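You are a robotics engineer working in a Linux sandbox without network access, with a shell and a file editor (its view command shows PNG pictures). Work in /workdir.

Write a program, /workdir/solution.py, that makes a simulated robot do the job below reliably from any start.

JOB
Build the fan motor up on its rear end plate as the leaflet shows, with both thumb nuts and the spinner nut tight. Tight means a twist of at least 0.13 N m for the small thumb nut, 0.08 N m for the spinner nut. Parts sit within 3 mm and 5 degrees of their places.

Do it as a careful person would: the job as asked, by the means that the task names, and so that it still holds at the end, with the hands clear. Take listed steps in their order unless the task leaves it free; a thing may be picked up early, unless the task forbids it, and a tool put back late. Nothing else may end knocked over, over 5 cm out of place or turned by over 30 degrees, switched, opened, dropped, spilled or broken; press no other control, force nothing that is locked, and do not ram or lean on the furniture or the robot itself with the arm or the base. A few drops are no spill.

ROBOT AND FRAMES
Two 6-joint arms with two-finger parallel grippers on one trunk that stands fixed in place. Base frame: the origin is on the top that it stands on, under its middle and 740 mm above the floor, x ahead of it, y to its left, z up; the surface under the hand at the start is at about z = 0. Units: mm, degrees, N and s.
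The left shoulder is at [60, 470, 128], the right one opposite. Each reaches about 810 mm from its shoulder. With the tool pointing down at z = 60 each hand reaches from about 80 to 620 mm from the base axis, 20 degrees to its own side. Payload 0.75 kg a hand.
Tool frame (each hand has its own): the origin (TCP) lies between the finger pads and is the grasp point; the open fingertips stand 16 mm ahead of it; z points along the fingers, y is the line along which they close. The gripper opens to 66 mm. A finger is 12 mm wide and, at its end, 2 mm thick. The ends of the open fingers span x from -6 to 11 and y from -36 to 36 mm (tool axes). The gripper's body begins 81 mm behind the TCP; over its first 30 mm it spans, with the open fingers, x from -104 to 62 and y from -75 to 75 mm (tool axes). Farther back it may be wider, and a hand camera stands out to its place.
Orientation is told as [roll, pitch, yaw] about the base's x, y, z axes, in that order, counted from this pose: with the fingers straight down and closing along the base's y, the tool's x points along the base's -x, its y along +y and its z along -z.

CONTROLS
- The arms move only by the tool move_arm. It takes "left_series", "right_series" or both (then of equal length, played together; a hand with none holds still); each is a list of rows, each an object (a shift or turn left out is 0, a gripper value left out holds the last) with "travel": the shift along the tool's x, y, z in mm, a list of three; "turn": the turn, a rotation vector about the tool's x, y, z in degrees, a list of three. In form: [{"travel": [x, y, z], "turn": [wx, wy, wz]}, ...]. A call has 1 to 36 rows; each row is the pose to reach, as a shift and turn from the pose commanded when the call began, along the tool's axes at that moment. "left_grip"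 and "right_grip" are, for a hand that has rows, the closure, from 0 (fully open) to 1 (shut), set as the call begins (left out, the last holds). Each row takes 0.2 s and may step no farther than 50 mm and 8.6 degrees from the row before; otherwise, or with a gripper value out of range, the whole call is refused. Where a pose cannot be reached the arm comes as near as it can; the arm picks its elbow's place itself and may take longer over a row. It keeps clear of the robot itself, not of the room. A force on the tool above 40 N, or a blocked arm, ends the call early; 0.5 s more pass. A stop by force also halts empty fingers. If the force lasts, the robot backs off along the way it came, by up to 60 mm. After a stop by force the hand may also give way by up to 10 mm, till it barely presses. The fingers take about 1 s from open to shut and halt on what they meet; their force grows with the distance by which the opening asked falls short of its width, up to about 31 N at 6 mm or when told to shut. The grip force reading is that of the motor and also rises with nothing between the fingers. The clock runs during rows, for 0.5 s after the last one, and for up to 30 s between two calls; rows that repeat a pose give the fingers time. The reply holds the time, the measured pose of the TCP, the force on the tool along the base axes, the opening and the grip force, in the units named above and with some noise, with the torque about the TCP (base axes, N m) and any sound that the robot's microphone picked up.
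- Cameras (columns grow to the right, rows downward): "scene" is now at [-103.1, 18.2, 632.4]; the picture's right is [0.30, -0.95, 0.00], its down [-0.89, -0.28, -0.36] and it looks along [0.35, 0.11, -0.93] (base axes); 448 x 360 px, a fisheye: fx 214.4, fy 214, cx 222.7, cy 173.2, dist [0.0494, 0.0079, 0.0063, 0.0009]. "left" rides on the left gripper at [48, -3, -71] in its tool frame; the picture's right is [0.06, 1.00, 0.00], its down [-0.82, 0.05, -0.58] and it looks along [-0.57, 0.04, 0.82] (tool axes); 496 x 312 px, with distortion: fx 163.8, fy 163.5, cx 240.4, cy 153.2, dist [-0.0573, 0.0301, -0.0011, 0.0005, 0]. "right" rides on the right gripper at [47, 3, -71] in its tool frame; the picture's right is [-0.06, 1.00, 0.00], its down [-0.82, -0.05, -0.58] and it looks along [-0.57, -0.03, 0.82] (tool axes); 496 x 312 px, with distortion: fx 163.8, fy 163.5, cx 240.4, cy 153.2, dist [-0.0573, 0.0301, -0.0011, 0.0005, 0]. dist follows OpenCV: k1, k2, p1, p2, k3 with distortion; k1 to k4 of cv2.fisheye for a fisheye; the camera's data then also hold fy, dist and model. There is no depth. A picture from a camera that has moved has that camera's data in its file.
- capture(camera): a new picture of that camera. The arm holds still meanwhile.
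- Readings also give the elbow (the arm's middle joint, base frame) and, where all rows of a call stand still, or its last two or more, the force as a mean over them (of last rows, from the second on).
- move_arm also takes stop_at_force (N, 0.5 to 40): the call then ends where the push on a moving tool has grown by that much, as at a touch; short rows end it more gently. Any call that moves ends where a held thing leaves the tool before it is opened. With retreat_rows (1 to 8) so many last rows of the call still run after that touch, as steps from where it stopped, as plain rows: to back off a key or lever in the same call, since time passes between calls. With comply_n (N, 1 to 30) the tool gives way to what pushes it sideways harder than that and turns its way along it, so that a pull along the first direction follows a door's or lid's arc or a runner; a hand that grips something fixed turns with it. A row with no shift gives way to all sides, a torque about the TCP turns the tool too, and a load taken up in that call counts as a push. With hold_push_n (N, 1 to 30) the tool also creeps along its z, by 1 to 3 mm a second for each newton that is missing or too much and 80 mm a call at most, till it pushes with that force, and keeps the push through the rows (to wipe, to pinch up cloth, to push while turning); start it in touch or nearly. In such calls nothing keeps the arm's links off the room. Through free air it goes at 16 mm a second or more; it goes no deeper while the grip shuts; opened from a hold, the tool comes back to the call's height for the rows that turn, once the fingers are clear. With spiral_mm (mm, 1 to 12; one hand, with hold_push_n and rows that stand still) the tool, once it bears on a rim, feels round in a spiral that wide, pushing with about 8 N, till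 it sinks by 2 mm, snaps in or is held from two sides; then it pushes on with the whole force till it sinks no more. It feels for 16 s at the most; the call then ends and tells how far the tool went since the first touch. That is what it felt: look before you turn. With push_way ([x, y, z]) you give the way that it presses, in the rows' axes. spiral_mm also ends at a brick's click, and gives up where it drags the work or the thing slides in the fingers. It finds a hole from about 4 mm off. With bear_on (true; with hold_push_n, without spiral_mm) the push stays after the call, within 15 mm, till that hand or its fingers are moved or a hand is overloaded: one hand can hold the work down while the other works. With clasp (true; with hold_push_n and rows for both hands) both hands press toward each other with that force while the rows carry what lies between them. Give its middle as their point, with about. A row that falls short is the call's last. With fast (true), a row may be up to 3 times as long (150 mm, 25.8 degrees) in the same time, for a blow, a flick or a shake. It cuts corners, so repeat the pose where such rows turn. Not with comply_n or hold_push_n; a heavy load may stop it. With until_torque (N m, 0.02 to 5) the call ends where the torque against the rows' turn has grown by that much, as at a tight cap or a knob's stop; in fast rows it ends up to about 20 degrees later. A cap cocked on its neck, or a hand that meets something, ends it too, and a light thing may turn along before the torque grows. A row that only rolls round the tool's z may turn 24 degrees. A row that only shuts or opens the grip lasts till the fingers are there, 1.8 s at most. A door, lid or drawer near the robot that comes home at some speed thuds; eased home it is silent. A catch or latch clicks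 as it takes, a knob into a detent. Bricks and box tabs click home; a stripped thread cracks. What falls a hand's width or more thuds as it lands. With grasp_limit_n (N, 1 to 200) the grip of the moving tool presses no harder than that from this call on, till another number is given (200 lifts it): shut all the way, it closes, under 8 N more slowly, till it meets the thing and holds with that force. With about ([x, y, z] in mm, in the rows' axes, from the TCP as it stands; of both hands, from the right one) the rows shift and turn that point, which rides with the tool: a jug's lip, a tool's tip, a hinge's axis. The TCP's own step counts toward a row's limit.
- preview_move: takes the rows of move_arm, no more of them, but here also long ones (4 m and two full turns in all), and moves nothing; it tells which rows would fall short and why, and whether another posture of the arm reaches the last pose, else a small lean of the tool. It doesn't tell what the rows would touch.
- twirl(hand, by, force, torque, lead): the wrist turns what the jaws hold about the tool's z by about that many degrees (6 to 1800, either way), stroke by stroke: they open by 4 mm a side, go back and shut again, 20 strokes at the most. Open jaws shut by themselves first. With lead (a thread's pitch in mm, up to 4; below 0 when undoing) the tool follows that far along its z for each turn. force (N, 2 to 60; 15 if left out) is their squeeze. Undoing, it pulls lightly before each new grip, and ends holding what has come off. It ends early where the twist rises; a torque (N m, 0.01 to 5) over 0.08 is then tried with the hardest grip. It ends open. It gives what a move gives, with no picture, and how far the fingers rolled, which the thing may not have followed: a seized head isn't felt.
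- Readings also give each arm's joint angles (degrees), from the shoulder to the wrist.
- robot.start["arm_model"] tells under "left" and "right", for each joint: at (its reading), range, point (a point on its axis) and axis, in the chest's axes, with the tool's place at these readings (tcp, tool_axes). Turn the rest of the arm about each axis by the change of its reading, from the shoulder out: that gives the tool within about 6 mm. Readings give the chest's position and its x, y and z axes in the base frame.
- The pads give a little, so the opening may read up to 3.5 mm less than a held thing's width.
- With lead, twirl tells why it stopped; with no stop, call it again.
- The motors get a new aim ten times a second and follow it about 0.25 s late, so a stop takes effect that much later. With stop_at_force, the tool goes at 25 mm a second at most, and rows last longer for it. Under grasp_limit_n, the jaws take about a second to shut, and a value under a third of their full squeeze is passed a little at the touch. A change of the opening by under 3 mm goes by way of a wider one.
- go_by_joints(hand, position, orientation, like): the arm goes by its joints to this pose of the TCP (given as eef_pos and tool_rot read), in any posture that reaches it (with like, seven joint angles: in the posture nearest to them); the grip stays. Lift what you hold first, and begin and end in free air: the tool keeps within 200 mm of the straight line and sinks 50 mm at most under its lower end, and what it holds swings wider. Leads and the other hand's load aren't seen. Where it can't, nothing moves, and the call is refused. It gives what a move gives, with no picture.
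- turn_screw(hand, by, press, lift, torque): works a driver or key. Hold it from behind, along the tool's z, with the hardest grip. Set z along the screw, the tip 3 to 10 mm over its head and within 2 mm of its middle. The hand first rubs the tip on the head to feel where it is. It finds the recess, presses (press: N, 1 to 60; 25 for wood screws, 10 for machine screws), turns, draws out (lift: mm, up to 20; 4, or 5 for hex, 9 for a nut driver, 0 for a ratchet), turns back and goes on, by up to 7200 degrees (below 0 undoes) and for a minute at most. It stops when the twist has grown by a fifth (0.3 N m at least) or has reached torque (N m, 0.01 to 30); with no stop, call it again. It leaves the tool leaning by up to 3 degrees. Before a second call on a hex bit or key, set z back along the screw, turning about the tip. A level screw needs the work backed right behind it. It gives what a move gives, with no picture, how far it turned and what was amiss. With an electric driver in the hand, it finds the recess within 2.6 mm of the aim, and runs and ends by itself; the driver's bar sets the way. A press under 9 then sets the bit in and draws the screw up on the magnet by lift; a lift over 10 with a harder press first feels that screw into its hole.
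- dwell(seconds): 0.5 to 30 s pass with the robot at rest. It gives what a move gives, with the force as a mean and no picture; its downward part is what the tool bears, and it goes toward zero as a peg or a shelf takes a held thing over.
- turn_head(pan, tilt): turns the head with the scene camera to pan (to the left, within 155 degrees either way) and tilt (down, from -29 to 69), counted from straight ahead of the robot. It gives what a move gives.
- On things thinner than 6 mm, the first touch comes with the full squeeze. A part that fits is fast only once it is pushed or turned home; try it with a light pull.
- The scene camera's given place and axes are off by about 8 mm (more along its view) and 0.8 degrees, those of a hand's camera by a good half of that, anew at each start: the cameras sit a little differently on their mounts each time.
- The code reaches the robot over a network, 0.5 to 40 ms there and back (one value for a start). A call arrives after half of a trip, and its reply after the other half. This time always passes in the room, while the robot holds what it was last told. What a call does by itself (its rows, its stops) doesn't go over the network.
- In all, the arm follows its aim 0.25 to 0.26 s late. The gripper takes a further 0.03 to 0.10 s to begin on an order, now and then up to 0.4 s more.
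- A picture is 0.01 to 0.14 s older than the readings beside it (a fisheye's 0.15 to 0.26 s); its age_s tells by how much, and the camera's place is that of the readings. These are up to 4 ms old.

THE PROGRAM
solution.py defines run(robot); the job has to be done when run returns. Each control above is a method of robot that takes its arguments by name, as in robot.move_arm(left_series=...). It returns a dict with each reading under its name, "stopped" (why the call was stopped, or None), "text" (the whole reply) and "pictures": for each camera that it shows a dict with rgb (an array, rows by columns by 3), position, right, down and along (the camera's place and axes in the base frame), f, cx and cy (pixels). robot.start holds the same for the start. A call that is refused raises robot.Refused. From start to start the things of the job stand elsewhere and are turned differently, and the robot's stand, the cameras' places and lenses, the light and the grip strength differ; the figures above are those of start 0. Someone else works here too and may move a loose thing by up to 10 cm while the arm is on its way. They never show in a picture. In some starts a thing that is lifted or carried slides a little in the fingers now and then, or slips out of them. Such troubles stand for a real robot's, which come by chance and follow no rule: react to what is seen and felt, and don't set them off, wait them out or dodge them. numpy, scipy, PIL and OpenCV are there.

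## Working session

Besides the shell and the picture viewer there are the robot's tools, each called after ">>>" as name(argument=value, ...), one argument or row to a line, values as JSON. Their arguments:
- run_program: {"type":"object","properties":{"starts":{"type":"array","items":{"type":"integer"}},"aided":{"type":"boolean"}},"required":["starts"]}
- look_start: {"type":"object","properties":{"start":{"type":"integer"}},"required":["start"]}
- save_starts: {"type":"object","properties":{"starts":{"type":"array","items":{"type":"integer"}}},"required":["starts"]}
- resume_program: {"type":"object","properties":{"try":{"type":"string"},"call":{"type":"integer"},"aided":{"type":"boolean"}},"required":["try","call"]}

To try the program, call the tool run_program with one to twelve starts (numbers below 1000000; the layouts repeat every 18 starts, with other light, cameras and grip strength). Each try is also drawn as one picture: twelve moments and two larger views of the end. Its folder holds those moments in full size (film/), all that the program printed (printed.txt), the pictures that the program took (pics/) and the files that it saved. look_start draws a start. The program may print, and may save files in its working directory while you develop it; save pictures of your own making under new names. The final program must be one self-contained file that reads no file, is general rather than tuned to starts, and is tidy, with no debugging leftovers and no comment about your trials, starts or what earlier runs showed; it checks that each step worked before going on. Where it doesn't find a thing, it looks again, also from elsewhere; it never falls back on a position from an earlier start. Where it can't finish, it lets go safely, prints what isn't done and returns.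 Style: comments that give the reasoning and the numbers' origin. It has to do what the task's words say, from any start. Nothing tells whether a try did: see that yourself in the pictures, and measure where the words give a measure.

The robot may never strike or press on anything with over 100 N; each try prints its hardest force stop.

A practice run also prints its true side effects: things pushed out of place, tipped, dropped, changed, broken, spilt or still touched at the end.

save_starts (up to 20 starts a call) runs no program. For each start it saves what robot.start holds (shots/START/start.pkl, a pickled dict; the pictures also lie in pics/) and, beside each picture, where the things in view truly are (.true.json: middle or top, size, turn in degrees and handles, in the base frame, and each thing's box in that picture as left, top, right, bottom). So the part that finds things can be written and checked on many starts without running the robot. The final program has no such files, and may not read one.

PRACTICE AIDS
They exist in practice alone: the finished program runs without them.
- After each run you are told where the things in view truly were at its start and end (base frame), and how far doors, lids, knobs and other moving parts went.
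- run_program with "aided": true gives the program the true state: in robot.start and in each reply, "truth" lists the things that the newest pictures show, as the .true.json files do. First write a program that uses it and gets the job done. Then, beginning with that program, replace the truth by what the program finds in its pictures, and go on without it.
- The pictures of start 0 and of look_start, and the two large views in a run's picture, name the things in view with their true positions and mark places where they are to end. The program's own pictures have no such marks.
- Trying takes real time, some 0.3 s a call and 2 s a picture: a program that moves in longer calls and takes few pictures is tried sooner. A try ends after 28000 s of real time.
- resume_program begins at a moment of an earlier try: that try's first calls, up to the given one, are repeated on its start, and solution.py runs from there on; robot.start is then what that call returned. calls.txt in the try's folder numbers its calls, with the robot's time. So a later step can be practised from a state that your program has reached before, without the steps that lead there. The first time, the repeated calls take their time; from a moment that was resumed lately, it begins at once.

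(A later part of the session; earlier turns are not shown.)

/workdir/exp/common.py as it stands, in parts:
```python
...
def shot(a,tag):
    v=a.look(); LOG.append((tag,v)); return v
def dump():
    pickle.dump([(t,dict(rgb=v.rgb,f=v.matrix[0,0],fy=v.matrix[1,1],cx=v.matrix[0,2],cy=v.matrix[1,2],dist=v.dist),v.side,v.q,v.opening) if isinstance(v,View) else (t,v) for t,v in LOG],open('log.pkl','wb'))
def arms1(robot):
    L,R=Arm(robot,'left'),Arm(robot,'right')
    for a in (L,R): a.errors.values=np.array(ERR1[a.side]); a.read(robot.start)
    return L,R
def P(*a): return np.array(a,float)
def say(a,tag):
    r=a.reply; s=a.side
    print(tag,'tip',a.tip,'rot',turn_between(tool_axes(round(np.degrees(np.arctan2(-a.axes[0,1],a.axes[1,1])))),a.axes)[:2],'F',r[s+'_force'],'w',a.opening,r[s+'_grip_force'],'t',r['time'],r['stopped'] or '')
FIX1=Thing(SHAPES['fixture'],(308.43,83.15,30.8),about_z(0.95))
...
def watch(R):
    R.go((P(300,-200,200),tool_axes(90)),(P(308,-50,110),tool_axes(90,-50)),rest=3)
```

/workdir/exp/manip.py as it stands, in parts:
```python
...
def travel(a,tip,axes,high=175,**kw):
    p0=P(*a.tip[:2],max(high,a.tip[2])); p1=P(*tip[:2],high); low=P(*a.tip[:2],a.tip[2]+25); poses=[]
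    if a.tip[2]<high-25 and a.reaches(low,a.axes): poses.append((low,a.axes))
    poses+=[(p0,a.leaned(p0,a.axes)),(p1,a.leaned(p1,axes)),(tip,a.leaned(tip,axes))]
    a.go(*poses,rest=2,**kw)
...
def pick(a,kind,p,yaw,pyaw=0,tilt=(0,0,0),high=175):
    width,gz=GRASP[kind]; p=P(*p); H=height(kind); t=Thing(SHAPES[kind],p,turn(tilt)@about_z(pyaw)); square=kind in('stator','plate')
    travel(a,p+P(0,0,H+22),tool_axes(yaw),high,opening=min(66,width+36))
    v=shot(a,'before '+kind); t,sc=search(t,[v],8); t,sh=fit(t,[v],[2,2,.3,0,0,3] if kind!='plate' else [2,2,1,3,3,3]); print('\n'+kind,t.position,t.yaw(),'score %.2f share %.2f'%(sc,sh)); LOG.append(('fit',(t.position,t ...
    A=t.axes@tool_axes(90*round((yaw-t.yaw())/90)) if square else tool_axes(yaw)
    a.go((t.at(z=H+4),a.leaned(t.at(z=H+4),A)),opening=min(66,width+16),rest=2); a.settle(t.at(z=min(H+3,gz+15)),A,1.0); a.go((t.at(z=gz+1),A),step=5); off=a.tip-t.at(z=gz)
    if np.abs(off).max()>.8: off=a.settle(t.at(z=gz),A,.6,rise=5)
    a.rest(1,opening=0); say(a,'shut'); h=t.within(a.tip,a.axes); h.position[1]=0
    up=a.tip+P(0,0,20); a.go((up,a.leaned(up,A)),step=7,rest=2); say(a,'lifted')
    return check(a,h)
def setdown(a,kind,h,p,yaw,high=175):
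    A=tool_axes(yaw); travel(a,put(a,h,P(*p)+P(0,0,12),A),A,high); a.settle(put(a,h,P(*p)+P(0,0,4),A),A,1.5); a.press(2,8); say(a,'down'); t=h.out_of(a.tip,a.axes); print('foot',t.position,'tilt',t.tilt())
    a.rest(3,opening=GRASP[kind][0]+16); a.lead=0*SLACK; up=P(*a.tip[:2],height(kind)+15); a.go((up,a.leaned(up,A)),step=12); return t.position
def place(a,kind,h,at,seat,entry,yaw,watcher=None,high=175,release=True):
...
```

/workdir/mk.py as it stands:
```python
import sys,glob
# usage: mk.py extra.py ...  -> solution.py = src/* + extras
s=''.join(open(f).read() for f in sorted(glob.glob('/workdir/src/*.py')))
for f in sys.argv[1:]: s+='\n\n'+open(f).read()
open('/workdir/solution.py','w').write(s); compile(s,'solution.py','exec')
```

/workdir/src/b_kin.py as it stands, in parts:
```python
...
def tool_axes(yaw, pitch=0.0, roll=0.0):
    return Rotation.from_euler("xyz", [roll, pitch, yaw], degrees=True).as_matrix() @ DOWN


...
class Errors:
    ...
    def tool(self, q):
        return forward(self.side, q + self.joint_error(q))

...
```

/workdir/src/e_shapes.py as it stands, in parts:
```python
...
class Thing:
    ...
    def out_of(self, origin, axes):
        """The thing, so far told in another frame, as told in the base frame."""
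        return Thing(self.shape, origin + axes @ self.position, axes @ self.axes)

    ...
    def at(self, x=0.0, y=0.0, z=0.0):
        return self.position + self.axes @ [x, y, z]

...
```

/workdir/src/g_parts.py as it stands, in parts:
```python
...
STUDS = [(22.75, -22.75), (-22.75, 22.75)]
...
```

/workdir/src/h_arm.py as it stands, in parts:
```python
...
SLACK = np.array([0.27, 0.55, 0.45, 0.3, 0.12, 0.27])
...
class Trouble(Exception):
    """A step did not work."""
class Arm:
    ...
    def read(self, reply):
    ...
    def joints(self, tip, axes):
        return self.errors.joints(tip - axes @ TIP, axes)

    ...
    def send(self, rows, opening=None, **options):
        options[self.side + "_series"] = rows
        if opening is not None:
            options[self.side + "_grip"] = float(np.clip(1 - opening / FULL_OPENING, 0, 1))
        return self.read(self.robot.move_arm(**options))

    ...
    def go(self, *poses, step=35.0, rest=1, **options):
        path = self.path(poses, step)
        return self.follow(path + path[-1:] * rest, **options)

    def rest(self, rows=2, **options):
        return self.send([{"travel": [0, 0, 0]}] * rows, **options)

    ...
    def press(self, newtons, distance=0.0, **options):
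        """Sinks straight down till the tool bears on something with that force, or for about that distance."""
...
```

>>> resume_program(
  try="011_start1",
  call=167,
)

```text
start 1: the program ran to its end; ended at 612 s after 194 calls; force stops 6, the hardest at 50 N; side effects: none; picture: runs/012_start1/film.png
truly, at the start (base frame, mm): motor bearing middle [256.0, 190.0, 21.0], turned -78.0 degrees; motor bearing middle [246.0, 243.0, 21.0], turned -78.0 degrees; stud sleeve middle [293.0, -113.0, 8.0], turned 32.0 degrees; stud sleeve middle [303.0, 238.0, 8.0], turned -110.0 degrees; stud sleeve middle [171.0, -12.0, 8.0], turned 135.0 degrees; stud sleeve middle [403.0, 63.0, 8.0], turned -2.0 degrees; wound stator middle [233.0, 408.0, 18.0], turned 82.0 degrees; motor rotor middle [172.0, 173.0, 64.0], turned -126.0 degrees; shaft spacer middle [460.0, 46.0, 7.0], turned 66.0 degrees; front end plate middle [244.0, 116.0, 9.0], turned -172.0 degrees; fibre washer middle [449.0, 275.0, 18.0], turned -118.0 degrees; fibre washer middle [418.0, 292.0, 18.0], turned -118.0 degrees; drive collar middle [182.0, -146.0, 5.0], turned 83.0 degrees; fan impeller middle [392.0, -91.0, 11.0], turned 106.0 degrees; small thumb nut middle [236.0, 23.0, 7.0], turned 53.0 degrees; small thumb nut middle [218.0, -117.0, 7.0], turned -163.0 degrees
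truly, at the end (base frame, mm): motor bearing middle [310.0, 80.0, 34.0], turned -135.0 degrees; stud sleeve middle [287.0, 103.0, 54.0], turned 92.0 degrees; stud sleeve middle [333.0, 57.0, 38.0], turned -156.0 degrees; stud sleeve middle [333.0, 57.0, 54.0], turned 138.0 degrees; stud sleeve middle [287.0, 103.0, 38.0], turned -53.0 degrees; wound stator middle [233.0, 408.0, 18.0], turned 82.0 degrees; motor rotor middle [310.0, 80.0, 85.0], turned -173.0 degrees; shaft spacer middle [460.0, 46.0, 7.0], turned 66.0 degrees; front end plate middle [244.0, 116.0, 9.0], turned -172.0 degrees; fibre washer middle [333.0, 57.0, 63.0], turned -132.0 degrees; fibre washer middle [287.0, 103.0, 63.0], turned -137.0 degrees; drive collar middle [182.0, -146.0, 5.0], turned 83.0 degrees; fan impeller middle [392.0, -91.0, 11.0], turned 106.0 degrees; small thumb nut middle [236.0, 23.0, 7.0], turned 53.0 degrees; small thumb nut middle [218.0, -117.0, 7.0], turned -163.0 degrees; spinner nut middle [113.0, -5.0, 12.0], turned -34.0 degrees
3.19  5.29] F [1.7, -0.7, 6.3] w 0.3 23.5 t 486.1 
foot-goal [-0.66 -1.85 56.99]
spiral tip [302.1   80.84 149.14] rot [-3.59  5.32] F [-3.2, 3.2, 6.1] w 0.3 24.2 t 502.8 
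foot-goal [ 0.91 -2.67 56.67]
seated in hand [-8.13 -0.98 11.95] moved [ 0.26 -0.7   0.01] tilt [-0.13 -1.28  1.34] share 0.17
foot [0.76 0.61 1.94]
press tip [300.41  82.11 149.21] rot [-3.18  4.98] F [-0.2, 0.3, 4.5] w 0.3 24.4 t 519.7 
foot-goal [-0.71 -1.24 56.78]
press tip [300.31  82.21 149.21] rot [-3.18  4.98] F [0.7, 0.6, 6.0] w 0.3 23.8 t 524.4 
foot-goal [-0.81 -1.14 56.78]
spiral tip [299.09  82.14 139.71] rot [-3.92  4.63] F [1.0, -0.9, 3.4] w 0.3 24.5 t 529.5 stopped in row 2 (left hand): it sank and bears again, or is held from two sides; the commanded pose is now the measured one
foot-goal [-1.95 -1.34 47.33]
seated in hand [-9.36 -0.1  11.96] moved [-0.97  0.18  0.02] tilt [ 0.23 -3.15 -1.85] share 0.19

washer [445.84 280.74  17.72] 0.0002911997849163206 score 0.65 share 0.65
shut tip [445.08 280.02  16.72] rot [ 0.24 -0.04] F [0.8, -0.3, 3.0] w 13.8 31.7 t 557.1 
lifted tip [446.12 280.    36.77] rot [0.15 0.24] F [0.2, -0.9, -2.6] w 13.8 31.1 t 558.6 
held in hand [-0.32  0.46 -0.97] moved [0.02 0.46 0.03] tilt [ 0.04 -1.27 -0.  ] share 0.72
over in hand [-0.29  0.62 -0.97] moved [0.03 0.16 0.01] tilt [ 0.35 -2.16  0.07] share 0.67
foot [0.24 0.42 4.24]
press tip [331.24  60.31  89.29] rot [-0.12 -0.08] F [1.7, -1.1, 3.0] w 13.9 30.8 t 572.8 
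foot-goal [ 0.24 -0.37  3.46]
press tip [331.24  60.31  85.48] rot [-0.12 -0.08] F [1.2, -0.6, 1.6] w 13.9 31.4 t 574.1 
foot-goal [ 0.24 -0.37 -0.35]
seated in hand [-0.68  0.49 -0.98] moved [-0.36  0.02 -0.01] tilt [ 0.03 -0.45  0.  ] share 0.21

washer [413.45 297.1   17.77] 0.0003862428346639625 score 0.63 share 0.70
shut tip [413.29 297.52  15.97] rot [-0.09 -0.18] F [0.4, 0.0, 4.8] w 14.3 30.9 t 593.8 
lifted tip [413.46 297.28  35.23] rot [0.05 0.07] F [1.2, 0.2, -4.2] w 14.3 31.2 t 595.3 
held in hand [-0.42  0.45 -1.77] moved [-0.06  0.45  0.03] tilt [-0.01 -1.01 -0.  ] share 0.66
over in hand [-0.36  0.55 -1.76] moved [0.06 0.1  0.01] tilt [ 0.08 -1.57  0.01] share 0.60
foot [0.43 0.02 3.59]
press tip [284.51 105.69  87.86] rot [-0.03 -0.01] F [1.0, 0.9, 1.7] w 14.3 31.6 t 607.2 
foot-goal [-0.19  0.19  2.83]
press tip [284.51 105.7   82.03] rot [-0.03 -0.01] F [0.8, 0.9, 1.7] w 14.3 30.9 t 608.3 
foot-goal [-0.18  0.2  -2.99]
seated in hand [-0.28  0.62 -1.77] moved [0.13 0.17 0.01] tilt [-0.12 -1.99 -0.02] share 0.51
```

```bash
cd /workdir; grep -n -i -A8 "^plate" runs/012_start1/printed.txt | cut -c1-220 | head -20; grep -n stopped runs/012_start1/printed.txt | cut -c1-200 | head; sed -n '60,75p;160,172p' runs/012_start1/calls.txt | cut -c1-100 | paste - - - ; sed -n '60,75p' runs/011_start1/calls.txt | paste - - -
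```

```text
35:plate [242.77 118.28   3.23] 98.40925313651114 score 0.77 share 0.70
36-shut tip [286.01 122.46  24.49] rot [ -1.79 -12.01] F [26.9, -8.4, 5.8] w 8.2 30.5 t 420.5 
37-lifted tip [267.53 125.39  39.48] rot [ 1.6  -8.39] F [-11.2, 4.4, 14.0] w 0.3 24.2 t 421.8 stopped in row 4 (left hand): the held thing left the tool; the commanded pose is now the measured one
38-held in hand [-8.39 -0.28 11.94] moved [-0.71 -0.28  0.03] tilt [ 0.03 -2.43 -1.41] share 0.12
39-over in hand [-8.73  0.25 11.95] moved [-0.34  0.53  0.01] tilt [ 0.32 -2.14 -0.35] share 0.11
40-foot [0.96 0.37 3.35]
41-press tip [300.87  82.41 149.44] rot [-2.88  5.09] F [-1.0, 1.4, 2.0] w 0.3 24.3 t 442.6 
42-foot-goal [-0.27 -0.88 57.  ]
43-press tip [301.01  81.88 149.42] rot [-2.98  4.98] F [0.5, -0.6, 4.8] w 0.3 23.9 t 447.3 
31:spiral tip [284.84 105.34  57.07] rot [-0.17 -0.29] F [0.0, -0.5, 4.9] w 11.0 30.4 t 388.2 stopped in row 2 (left hand): it sank and bears again, or is held from two sides; the commanded pose is no
37:lifted tip [267.53 125.39  39.48] rot [ 1.6  -8.39] F [-11.2, 4.4, 14.0] w 0.3 24.2 t 421.8 stopped in row 4 (left hand): the held thing left the tool; the commanded pose is now the measured one
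61:spiral tip [299.09  82.14 139.71] rot [-3.92  4.63] F [1.0, -0.9, 3.4] w 0.3 24.5 t 529.5 stopped in row 2 (left hand): it sank and bears again, or is held from two sides; the commanded pose is now
60 93.3 s capture	61 97.1 s move_arm	62 97.2 s capture
63 99.1 s move_arm	64 101.1 s move_arm	65 101.1 s capture
66 107.0 s move_arm	67 110.2 s move_arm	68 112.5 s move_arm
69 114.2 s move_arm	70 115.3 s move_arm	71 115.4 s capture
72 115.4 s capture	73 116.8 s move_arm	74 118.9 s move_arm
75 118.9 s capture	160 238.2 s move_arm	161 238.2 s capture
162 244.2 s move_arm	163 245.9 s move_arm	164 245.9 s capture
165 246.0 s capture	166 247.5 s move_arm	167 249.8 s move_arm
168 253.8 s move_arm	169 253.8 s capture	170 255.0 s move_arm
171 257.0 s move_arm	172 258.9 s move_arm	
60 93.1 s capture	61 96.9 s move_arm	62 96.9 s capture
63 98.9 s move_arm	64 100.8 s move_arm	65 100.8 s capture
66 106.8 s move_arm	67 109.9 s move_arm	68 112.3 s move_arm
69 114.0 s move_arm	70 115.1 s move_arm	71 115.1 s capture
72 115.2 s capture	73 116.6 s move_arm	74 118.7 s move_arm
75 118.7 s capture		
```

View /workdir/runs/012_start1/film.png

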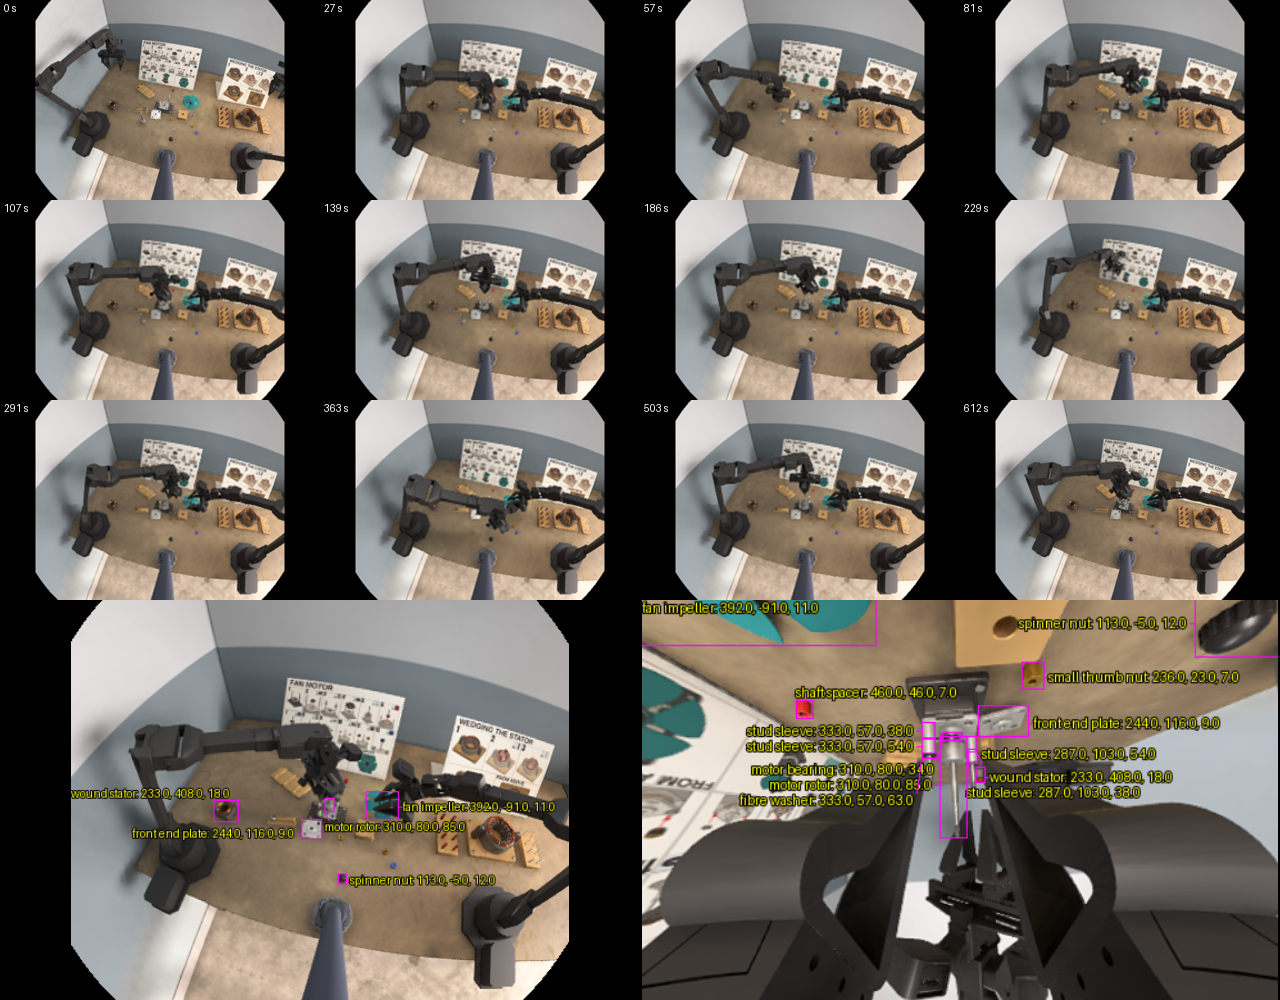

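```bash
cd /workdir
cat > exp/t.py <<'E'
def extra(a): return ' | '.join(l for l in a.reply['text'].split('\n') if not l.startswith(('left_','right_','chest','head','time')))
def run(robot):
    L,R=arms1(robot); S=STUDS; C=(0,0); watch(R)
    try:
        h,A=place(L,'nut',pick(L,'nut',(234.8,24.8,1),-45),S[0],58,70,-45,R,release=False); top=FIX1.at(*S[0],70)
        def st(tag): print(tag,'tip-top',L.tip-top,'q5 %.1f'%L.q[5],L.reply['left_force'],L.reply['left_moment'][2],'w',L.opening,'t',L.reply['time'],extra(L))
        L.press(3,10); st('press'); shot(R,'side'); L.press(3,3); st('press')
        for by in (45,90,120,360,720,1800):
            L.read(robot.twirl(hand='left',by=by,force=15,torque=0.16,lead=0.8)); st('twirl %d'%by); shot(R,'side'); v=shot(L,'nut')
    finally: dump()
E
python mk.py exp/common.py exp/manip.py exp/t.py
```

```text
(no output)
```

>>> run_program(
  starts=[1],
)

```text
start 1: the program ran to its end; ended at 49 s after 40 calls; force stops 0; side effects: none; picture: runs/013_start1/film.png
truly, at the start (base frame, mm): motor bearing middle [256.0, 190.0, 21.0], turned -78.0 degrees; motor bearing middle [246.0, 243.0, 21.0], turned -78.0 degrees; stud sleeve middle [293.0, -113.0, 8.0], turned 32.0 degrees; stud sleeve middle [303.0, 238.0, 8.0], turned -110.0 degrees; stud sleeve middle [171.0, -12.0, 8.0], turned 135.0 degrees; stud sleeve middle [403.0, 63.0, 8.0], turned -2.0 degrees; wound stator middle [233.0, 408.0, 18.0], turned 82.0 degrees; motor rotor middle [172.0, 173.0, 64.0], turned -126.0 degrees; shaft spacer middle [460.0, 46.0, 7.0], turned 66.0 degrees; front end plate middle [244.0, 116.0, 9.0], turned -172.0 degrees; fibre washer middle [449.0, 275.0, 18.0], turned -118.0 degrees; fibre washer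 middle [418.0, 292.0, 18.0], turned -118.0 degrees; drive collar middle [182.0, -146.0, 5.0], turned 83.0 degrees; fan impeller middle [392.0, -91.0, 11.0], turned 106.0 degrees; small thumb nut middle [236.0, 23.0, 7.0], turned 53.0 degrees; small thumb nut middle [218.0, -117.0, 7.0], turned -163.0 degrees
truly, at the end (base frame, mm): motor bearing middle [256.0, 190.0, 21.0], turned -78.0 degrees; motor bearing middle [246.0, 243.0, 21.0], turned -78.0 degrees; stud sleeve middle [293.0, -113.0, 8.0], turned 32.0 degrees; stud sleeve middle [171.0, -12.0, 8.0], turned 135.0 degrees; stud sleeve middle [403.0, 63.0, 8.0], turned -2.0 degrees; wound stator middle [233.0, 408.0, 18.0], turned 82.0 degrees; motor rotor middle [172.0, 173.0, 64.0], turned -126.0 degrees; shaft spacer middle [460.0, 46.0, 7.0], turned 66.0 degrees; front end plate middle [244.0, 116.0, 9.0], turned -172.0 degrees; fibre washer middle [449.0, 275.0, 18.0], turned -118.0 degrees; drive collar middle [182.0, -146.0, 5.0], turned 83.0 degrees; fan impeller middle [392.0, -91.0, 11.0], turned 106.0 degrees; small thumb nut middle [184.0, 100.0, 7.0], turned 44.0 degrees; small thumb nut middle [218.0, -117.0, 7.0], turned -163.0 degrees; spinner nut middle [113.0, -5.0, 12.0], turned -34.0 degrees; rotor block middle [275.0, -45.0, 13.0], turned -90.0 degrees

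nut [238.81  31.79   1.  ] -1.0316224454446707e-05 score 0.10 share 0.05
shut tip [235.86  32.14   4.51] rot [0.01 0.4 ] F [-0.3, -0.6, 0.7] w 0.0 24.0 t 25.2 
lifted tip [238.77  33.72  25.17] rot [ 0.57 -0.57] F [0.5, -0.3, -3.2] w 0.0 24.2 t 26.8 
held in hand [-1.06 -0.04  3.5 ] moved [ 1.29 -0.04  0.01] tilt [-0.   -0.12  0.  ] share 0.00
over in hand [-1.6   0.15  3.49] moved [-0.54  0.18 -0.  ] tilt [ 0.02  0.1  -0.  ] share 0.19
foot [-0.65 -0.28  3.38]
press tip-top [-2.02  0.51 -2.18] q5 7.2 [1.3, 0.1, 6.4] -0.06 w 0.0 t 35.3 left joints allow a turn about the tool's z of: [180.0, -160.0]
press tip-top [-2.02  0.51 -2.18] q5 7.2 [1.8, 0.8, 4.1] -0.06 w 0.0 t 36.4 left joints allow a turn about the tool's z of: [180.0, -160.0]
twirl 45 tip-top [-2.02  0.51 -2.08] q5 7.2 [-0.2, 1.0, 1.7] -0.02 w 0.0 t 38.4 fingers rolled: 0.0 | strokes: 0 | stopped: the jaws are shut, and hold nothing
twirl 90 tip-top [-2.02  0.51 -2.08] q5 7.2 [0.4, 1.1, 1.4] -0.04 w 0.0 t 40.5 fingers rolled: 0.0 | strokes: 0 | stopped: the jaws are shut, and hold nothing
twirl 120 tip-top [-2.02  0.5  -2.08] q5 7.3 [0.7, 1.5, 2.2] -0.08 w 0.0 t 42.6 fingers rolled: 0.0 | strokes: 0 | stopped: the jaws are shut, and hold nothing
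twirl 360 tip-top [-2.12  0.5  -2.08] q5 7.3 [0.1, 1.6, 2.4] -0.1 w 0.0 t 44.7 fingers rolled: 0.0 | strokes: 0 | stopped: the jaws are shut, and hold nothing
twirl 720 tip-top [-2.12  0.5  -2.08] q5 7.3 [0.5, 1.4, 2.1] -0.1 w 0.0 t 46.8 fingers rolled: 0.0 | strokes: 0 | stopped: the jaws are shut, and hold nothing
twirl 1800 tip-top [-2.12  0.5  -2.08] q5 7.3 [-0.2, 1.1, 3.5] -0.04 w 0.0 t 48.9 fingers rolled: 0.0 | strokes: 0 | stopped: the jaws are shut, and hold nothing
```

```bash
cd /workdir; python - <<'E'
s=open('exp/manip.py').read()
s=s.replace("    A=t.axes@tool_axes(90","    if sc<.3: raise Trouble('gone')\n    A=t.axes@tool_axes(90")
open('exp/manip.py','w').write(s)
s=open('exp/t.py').read()
s=s.replace("        h,A=place(L,'nut',pick(L,'nut',(234.8,24.8,1),-45),","        try: h=pick(L,'nut',(234.8,24.8,1),-45)\n        except Trouble: h=pick(L,'nut',(182,101,1),0)\n        h,A=place(L,'nut',h,")
open('exp/t.py','w').write(s)
E
python mk.py exp/common.py exp/manip.py exp/t.py
```

```text
(no output)
```

>>> run_program(
  starts=[1],
)

```text
start 1: the program ran to its end; ended at 233 s after 38 calls; force stops 0; side effects: none; picture: runs/014_start1/film.png
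truly, at the start (base frame, mm): motor bearing middle [256.0, 190.0, 21.0], turned -78.0 degrees; motor bearing middle [246.0, 243.0, 21.0], turned -78.0 degrees; stud sleeve middle [293.0, -113.0, 8.0], turned 32.0 degrees; stud sleeve middle [303.0, 238.0, 8.0], turned -110.0 degrees; stud sleeve middle [171.0, -12.0, 8.0], turned 135.0 degrees; stud sleeve middle [403.0, 63.0, 8.0], turned -2.0 degrees; wound stator middle [233.0, 408.0, 18.0], turned 82.0 degrees; motor rotor middle [172.0, 173.0, 64.0], turned -126.0 degrees; shaft spacer middle [460.0, 46.0, 7.0], turned 66.0 degrees; front end plate middle [244.0, 116.0, 9.0], turned -172.0 degrees; fibre washer middle [449.0, 275.0, 18.0], turned -118.0 degrees; fibre washer middle [418.0, 292.0, 18.0], turned -118.0 degrees; drive collar middle [182.0, -146.0, 5.0], turned 83.0 degrees; fan impeller middle [392.0, -91.0, 11.0], turned 106.0 degrees; small thumb nut middle [236.0, 23.0, 7.0], turned 53.0 degrees; small thumb nut middle [218.0, -117.0, 7.0], turned -163.0 degrees
truly, at the end (base frame, mm): motor bearing middle [256.0, 190.0, 21.0], turned -78.0 degrees; motor bearing middle [246.0, 243.0, 21.0], turned -78.0 degrees; stud sleeve middle [293.0, -113.0, 8.0], turned 32.0 degrees; stud sleeve middle [303.0, 238.0, 8.0], turned -110.0 degrees; stud sleeve middle [171.0, -12.0, 8.0], turned 135.0 degrees; stud sleeve middle [403.0, 63.0, 8.0], turned -2.0 degrees; wound stator middle [233.0, 408.0, 18.0], turned 82.0 degrees; motor rotor middle [172.0, 173.0, 64.0], turned -126.0 degrees; shaft spacer middle [460.0, 46.0, 7.0], turned 66.0 degrees; front end plate middle [244.0, 116.0, 9.0], turned -172.0 degrees; fibre washer middle [449.0, 275.0, 18.0], turned -118.0 degrees; fibre washer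 middle [418.0, 292.0, 18.0], turned -118.0 degrees; drive collar middle [182.0, -146.0, 5.0], turned 83.0 degrees; fan impeller middle [392.0, -91.0, 11.0], turned 106.0 degrees; small thumb nut middle [333.0, 57.0, 101.0], turned -4.0 degrees; small thumb nut middle [218.0, -117.0, 7.0], turned -163.0 degrees

nut [235.19  24.83   0.81] -0.0008033123114877657 score 0.70 share 0.69
shut tip [235.28  24.95   5.96] rot [-0.07  0.18] F [1.7, -1.5, 4.3] w 16.0 31.0 t 19.2 
lifted tip [237.19  25.96  24.31] rot [ 0.68 -0.23] F [0.8, -0.7, -3.5] w 16.0 30.5 t 20.7 
held in hand [-0.04 -0.19  5.18] moved [-0.01 -0.19  0.02] tilt [ 0.43  1.82 -0.03] share 0.51
over in hand [0.81 0.45 5.19] moved [0.85 0.64 0.01] tilt [-0.16  2.    0.05] share 0.50
foot [ 0.07 -0.47  3.15]
press tip-top [ 0.33 -0.76  0.53] q5 7.0 [1.9, 0.7, 7.8] -0.07 w 16.0 t 31.2 left joints allow a turn about the tool's z of: [180.0, -160.0]
press tip-top [ 0.33 -0.76  0.53] q5 7.0 [-0.5, 2.8, 3.5] -0.08 w 16.0 t 32.3 left joints allow a turn about the tool's z of: [180.0, -160.0]
twirl 45 tip-top [-0.17 -0.15  0.55] q5 -36.9 [-3.4, 5.0, -1.7] 0.1 w 26.0 t 39.0 fingers rolled: 45.0 | strokes: 1
twirl 90 tip-top [ 1.48 -3.13  0.01] q5 -127.2 [0.1, -0.8, -0.3] -0.01 w 26.0 t 46.8 fingers rolled: 90.0 | strokes: 2
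twirl 120 tip-top [ 4.01 -4.65 -0.35] q5 -175.0 [2.1, -3.5, 0.3] -0.05 w 16.0 t 80.6 fingers rolled: 63.0 | strokes: 4 | stopped: the arm has no room for the strokes
twirl 360 tip-top [ 3.28 -3.05 -0.3 ] q5 -164.9 [1.8, -3.6, 1.2] 0.07 w 16.4 t 112.0 fingers rolled: 3.0 | strokes: 3 | stopped: the arm has no room for the strokes
twirl 720 tip-top [ 3.63 -4.44 -0.95] q5 -175.2 [0.2, 1.0, 0.3] 0.03 w 16.5 t 143.8 fingers rolled: 3.0 | strokes: 3 | stopped: the arm has no room for the strokes
twirl 1800 tip-top [  5.28  -4.18 -14.26] q5 -153.2 [1.2, -1.4, 0.8] 0.07 w 65.9 t 232.5 fingers rolled: 186.0 | strokes: 4
```

```bash
cd /workdir
cat >> exp/manip.py <<'E'
def extra(a): return ' | '.join(l for l in a.reply['text'].split('\n') if not l.startswith(('left_','right_','chest','head','time','left joints','right joints')))
def strokes(a,axis,width,yaw,half,count,grip=12,torque=.1,push=3,watcher=None):
    def pose(y): A=tool_axes(y); return axis+A@[2.8,0,0],A
    a.rest(2,opening=width+7); a.lead=0*SLACK; a.go(pose(yaw+half),rest=2); out=[]
    for n in range(count):
        a.rest(1,opening=0,grasp_limit_n=grip); w=a.opening; q0=a.q[5]; m0=a.reply['left_moment'][2]
        rows=[{'turn':[0,0,2*half*f]} for f in (1/3,2/3,1,1)]
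        a.send(rows,until_torque=torque,**({'hold_push_n':3} if n<push else {})); stopped=a.reply['stopped']
        out.append('%d:%.0f m%.2f'%(n,q0-a.q[5],a.reply['left_moment'][2]))
        if n%8==0 or stopped: print(n,'w',w,'off',a.tip-pose(yaw-half)[0],a.reply['left_force'],'t',a.reply['time'],extra(a))
        if stopped and n>3: break
        a.rest(1,opening=width+7); a.lead=np.r_[a.lead[:5]*(n>=push),0]
        q=a.joints(*pose(yaw+half)); keep=a.q.copy()
        if np.abs(a.errors.tool(keep)[0]-a.errors.tool(q)[0]).max()>1.3: a.go(pose(yaw+half),rest=1)
        else:
            d=q[5]-a.q[5]; a.send([{'turn':[0,0,-d*f]} for f in (1/3,2/3,1,1)])
        if n%8==0 and watcher: shot(watcher,'side stroke'); shot(a,'stroke')
    print(' '.join(out))
def tighten(a,limit,n):
    a.rest(1,opening=0,grasp_limit_n=limit); q0=a.q[5]; out=[]
    for i in range(n):
        a.send([{'turn':[0,0,3]}]*3); out.append('%.1f:%.2f%s'%(q0-a.q[5],a.reply['left_moment'][2],extra(a)))
    print('tighten',limit,a.reply['left_grip_force'],' '.join(out))
E
cat > exp/t.py <<'E'
def run(robot):
    L,R=arms1(robot); watch(R); S=STUDS; C=(0,0)
    def ferry(kind,p,to,yaw=0):
        travel(L,P(300,300,175),tool_axes(0)); R.go((P(300,-150,175),tool_axes(60)))
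        p=setdown(R,kind,pick(R,kind,p,yaw),to,60); travel(R,P(250,-200,175),tool_axes(60)); watch(R); return p
    def nut(p,at):
        h,A=place(L,'nut',pick(L,'nut',p,-45),at,58,70,-45,R,release=False); L.press(3,10); say(L,'nut on')
        axis=FIX1.at(*at,67.5); strokes(L,axis,16.5,-45,34,60,watcher=R)
        L.rest(2,opening=24); L.lead=0*SLACK; A=tool_axes(-12); L.go((axis+A@[2.8,0,0],A),rest=2); tighten(L,200 if at is S[0] else 15,20)
        L.rest(3,opening=26,grasp_limit_n=200); L.lead=0*SLACK; A=tool_axes(-45); L.go((axis+A@[2.8,0,0],A),(axis+P(0,0,70),A),step=15); shot(L,'after nut')
    try:
        place(L,'bearing',pick(L,'bearing',(253.5,193,17.5),12),C,0,3,-45)
        place(L,'sleeve',pick(L,'sleeve',(300,241,1),0),S[0],0,70,-45)
        place(L,'sleeve',pick(L,'sleeve',(402,68,1),0),S[1],0,70,-45)
        place(L,'stator',pick(L,'stator',(227.3,411,1),-7,172.8),C,8,62,0)
        place(L,'rotor',pick(L,'rotor',(169.2,173.8,1),0),C,-8.5,19,-45,high=205)
        place(L,'spacer',pick(L,'spacer',(459,51,1),-90),C,36.5,118.5,-45)
        place(L,'bearing',pick(L,'bearing',(242.5,245.5,17.5),12),C,49.5,118.5,-45)
        place(L,'sleeve',pick(L,'sleeve',(171,-11,1),-45),S[0],36,70,-45,R)
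        place(L,'sleeve',pick(L,'sleeve',ferry('sleeve',(294,-110,1),(175,-5,1)),-45),S[1],36,70,-45,R)
        place(L,'plate',pick(L,'plate',(243.3,118.2,3.3),8,98.6,(0.3,-6.5,0)),C,49,117,0,R)
        place(L,'washer',pick(L,'washer',(445.3,281,17.6),-28),S[0],56,70,-45,R)
        place(L,'washer',pick(L,'washer',(413.5,297.5,17.6),-28),S[1],56,70,-45,R)
        nut((234.8,24.8,1),S[0]); nut(ferry('nut',(219,-115,1),(175,-5,1)),S[1])
        place(L,'collar',pick(L,'collar',ferry('collar',(183.6,-144.7,1),(175,-5,1)),-45),C,83,118.5,-45,R)
        place(L,'impeller',pick(L,'impeller',ferry('impeller',(393.3,-86.5,1),(190,50,1)),-45),C,91,118.5,-45,R)
        h,A=place(L,'spinner',pick(L,'spinner',(112.6,-4.6,1),-90),C,112,118.5,-45,R,release=False); L.press(3,10); say(L,'spinner on'); print(h.out_of(L.tip,L.axes).position-FIX1.position)
        axis=P(*FIX1.position[:2],L.tip[2]); shot(R,'side spin')
        for k in range(3):
            strokes(L,axis,23.5,-45,34,6,push=6 if k==0 else 0); shot(R,'side spin'); shot(L,'spin')
        L.rest(3,opening=40); L.lead=0*SLACK; L.go((axis+P(0,0,50),L.axes),step=15); shot(L,'end')
    finally: dump()
E
python mk.py exp/common.py exp/manip.py exp/t.py
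```

```text
(no output)
```

>>> run_program(
  starts=[1],
)

```text
start 1: the program ran to its end; ended at 1526 s after 952 calls; force stops 0; side effects: none; picture: runs/015_start1/film.png
truly, at the start (base frame, mm): motor bearing middle [256.0, 190.0, 21.0], turned -78.0 degrees; motor bearing middle [246.0, 243.0, 21.0], turned -78.0 degrees; stud sleeve middle [293.0, -113.0, 8.0], turned 32.0 degrees; stud sleeve middle [303.0, 238.0, 8.0], turned -110.0 degrees; stud sleeve middle [171.0, -12.0, 8.0], turned 135.0 degrees; stud sleeve middle [403.0, 63.0, 8.0], turned -2.0 degrees; wound stator middle [233.0, 408.0, 18.0], turned 82.0 degrees; motor rotor middle [172.0, 173.0, 64.0], turned -126.0 degrees; shaft spacer middle [460.0, 46.0, 7.0], turned 66.0 degrees; front end plate middle [244.0, 116.0, 9.0], turned -172.0 degrees; fibre washer middle [449.0, 275.0, 18.0], turned -118.0 degrees; fibre washer middle [418.0, 292.0, 18.0], turned -118.0 degrees; drive collar middle [182.0, -146.0, 5.0], turned 83.0 degrees; fan impeller middle [392.0, -91.0, 11.0], turned 106.0 degrees; small thumb nut middle [236.0, 23.0, 7.0], turned 53.0 degrees; small thumb nut middle [218.0, -117.0, 7.0], turned -163.0 degrees
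truly, at the end (base frame, mm): stud sleeve middle [333.0, 57.0, 38.0], turned -156.0 degrees; stud sleeve middle [333.0, 57.0, 74.0], turned 135.0 degrees; wound stator middle [310.0, 80.0, 56.0], turned 90.0 degrees; motor rotor middle [310.0, 80.0, 85.0], turned -99.0 degrees; shaft spacer middle [311.0, 80.0, 73.0], turned -160.0 degrees; front end plate middle [310.0, 80.0, 86.0], turned 90.0 degrees; fibre washer middle [287.0, 103.0, 88.0], turned -144.0 degrees; drive collar middle [310.0, 80.0, 114.0], turned -138.0 degrees; fan impeller middle [310.0, 80.0, 130.0], turned -110.0 degrees; small thumb nut middle [333.0, 57.0, 96.0], turned 4.0 degrees; small thumb nut middle [232.0, 109.0, 9.0], turned -110.0 degrees; spinner nut middle [310.0, 80.0, 158.0], turned -116.0 degrees; rotor block middle [275.0, -45.0, 13.0], turned -90.0 degrees; wide wedge middle [297.0, -296.0, 26.0], turned -90.0 degrees; wide wedge middle [369.0, -296.0, 26.0], turned -90.0 degrees; bearing rest middle [251.0, 217.0, 9.0], turned -78.0 degrees
ess tip [308.2   81.7  112.91] rot [-0.45 -0.31] F [1.1, 0.2, 6.8] w 16.9 30.9 t 1289.3 
foot-goal [ 0.05 -1.02 -2.47]
seated in hand [0.18 0.57 1.63] moved [0.06 0.06 0.05] tilt [-0.18  1.68  0.  ] share 0.60

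impeller [393.69 -86.41   0.9 ] -5.301669960934239e-05 score 0.54 share 0.64
shut tip [393.2  -86.18  17.54] rot [-0.21 -0.11] F [2.2, 0.5, 3.7] w 28.5 31.1 t 1319.0 
lifted tip [391.9  -87.27  34.6 ] rot [-0.31  0.39] F [-1.1, -0.2, -4.4] w 28.5 31.4 t 1320.5 
held in hand [ 0.66 -0.18 16.64] moved [ 1.12 -0.18  0.01] tilt [ 1.43  2.47 -0.2 ] share 0.60
down tip [191.14  51.43  17.55] rot [-0.04 -0.09] F [0.9, 1.1, 6.2] w 28.5 31.2 t 1330.7 
foot [190.99  50.76   0.91] tilt 2.8896964591292473

impeller [190.65  51.42   1.13] -0.0005965809027898136 score 0.61 share 0.47
shut tip [190.79  51.9   17.54] rot [0.26 0.07] F [0.2, 1.7, 2.8] w 28.7 31.1 t 1353.8 
lifted tip [190.67  51.2   34.41] rot [0.1  0.09] F [0.4, -0.5, -3.5] w 28.7 31.1 t 1355.4 
held in hand [-1.77  0.7  16.3 ] moved [-1.46  0.7  -0.11] tilt [-0.48 -5.25 -0.14] share 0.48
over in hand [-0.86  1.24 16.22] moved [ 0.92  0.54 -0.08] tilt [-0.58  1.72 -0.17] share 0.42
foot [-0.09 -0.43  2.96]
press tip [306.46  82.68 142.08] rot [-0.46 -0.31] F [3.4, -3.5, 0.9] w 28.7 31.0 t 1365.5 
foot-goal [-0.14 -1.35  3.99]
press tip [306.62  82.04 136.83] rot [-0.61 -0.44] F [3.4, -2.3, 1.8] w 28.7 31.1 t 1366.8 
foot-goal [ 0.06 -2.03 -1.24]
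seated in hand [-1.65  1.22 16.21] moved [ 0.12  0.52 -0.09] tilt [-1.2  -0.18 -0.45] share 0.46

spinner [112.45  -4.28   1.06] 0.0004843738390377559 score 0.67 share 0.72
shut tip [112.7   -3.16   4.59] rot [ 0.22 -0.03] F [0.5, 2.5, 2.9] w 23.1 30.9 t 1379.0 
lifted tip [112.68  -4.37  22.73] rot [ 0.01 -0.  ] F [0.1, -1.0, -3.2] w 23.1 31.6 t 1380.5 
held in hand [-1.51  0.44  3.57] moved [-0.38  0.44  0.05] tilt [ 0.3   1.96 -0.02] share 0.71
over in hand [-1.57  0.37  3.6 ] moved [-0.06 -0.08  0.02] tilt [-0.14 -3.35 -0.03] share 0.60
foot [-0.05  0.35  5.17]
spinner on tip [307.77  82.91 151.62] rot [-0.12 -0.39] F [0.8, -0.9, 11.1] w 23.1 31.0 t 1391.8 
[  0.73  -1.09 117.23]
0 w 23.1 off [ 1.26  0.65 -6.34] [1.4, -4.8, 4.6] t 1398.5 
0:68 m0.11 1:67 m0.03 2:67 m0.07 3:67 m0.04 4:67 m0.10 5:68 m0.03
0 w 23.2 off [ 0.75  0.2  -1.79] [-0.8, -1.2, -0.5] t 1442.3 
0:67 m0.09 1:68 m0.06 2:67 m0.11 3:68 m0.10 4:68 m0.07 5:68 m0.08
0 w 23.4 off [-0.27  0.73 -0.11] [2.0, -4.7, 0.3] t 1486.6 
0:67 m0.08 1:67 m0.07 2:67 m0.04 3:68 m0.09 4:67 m0.05 5:67 m0.06
```

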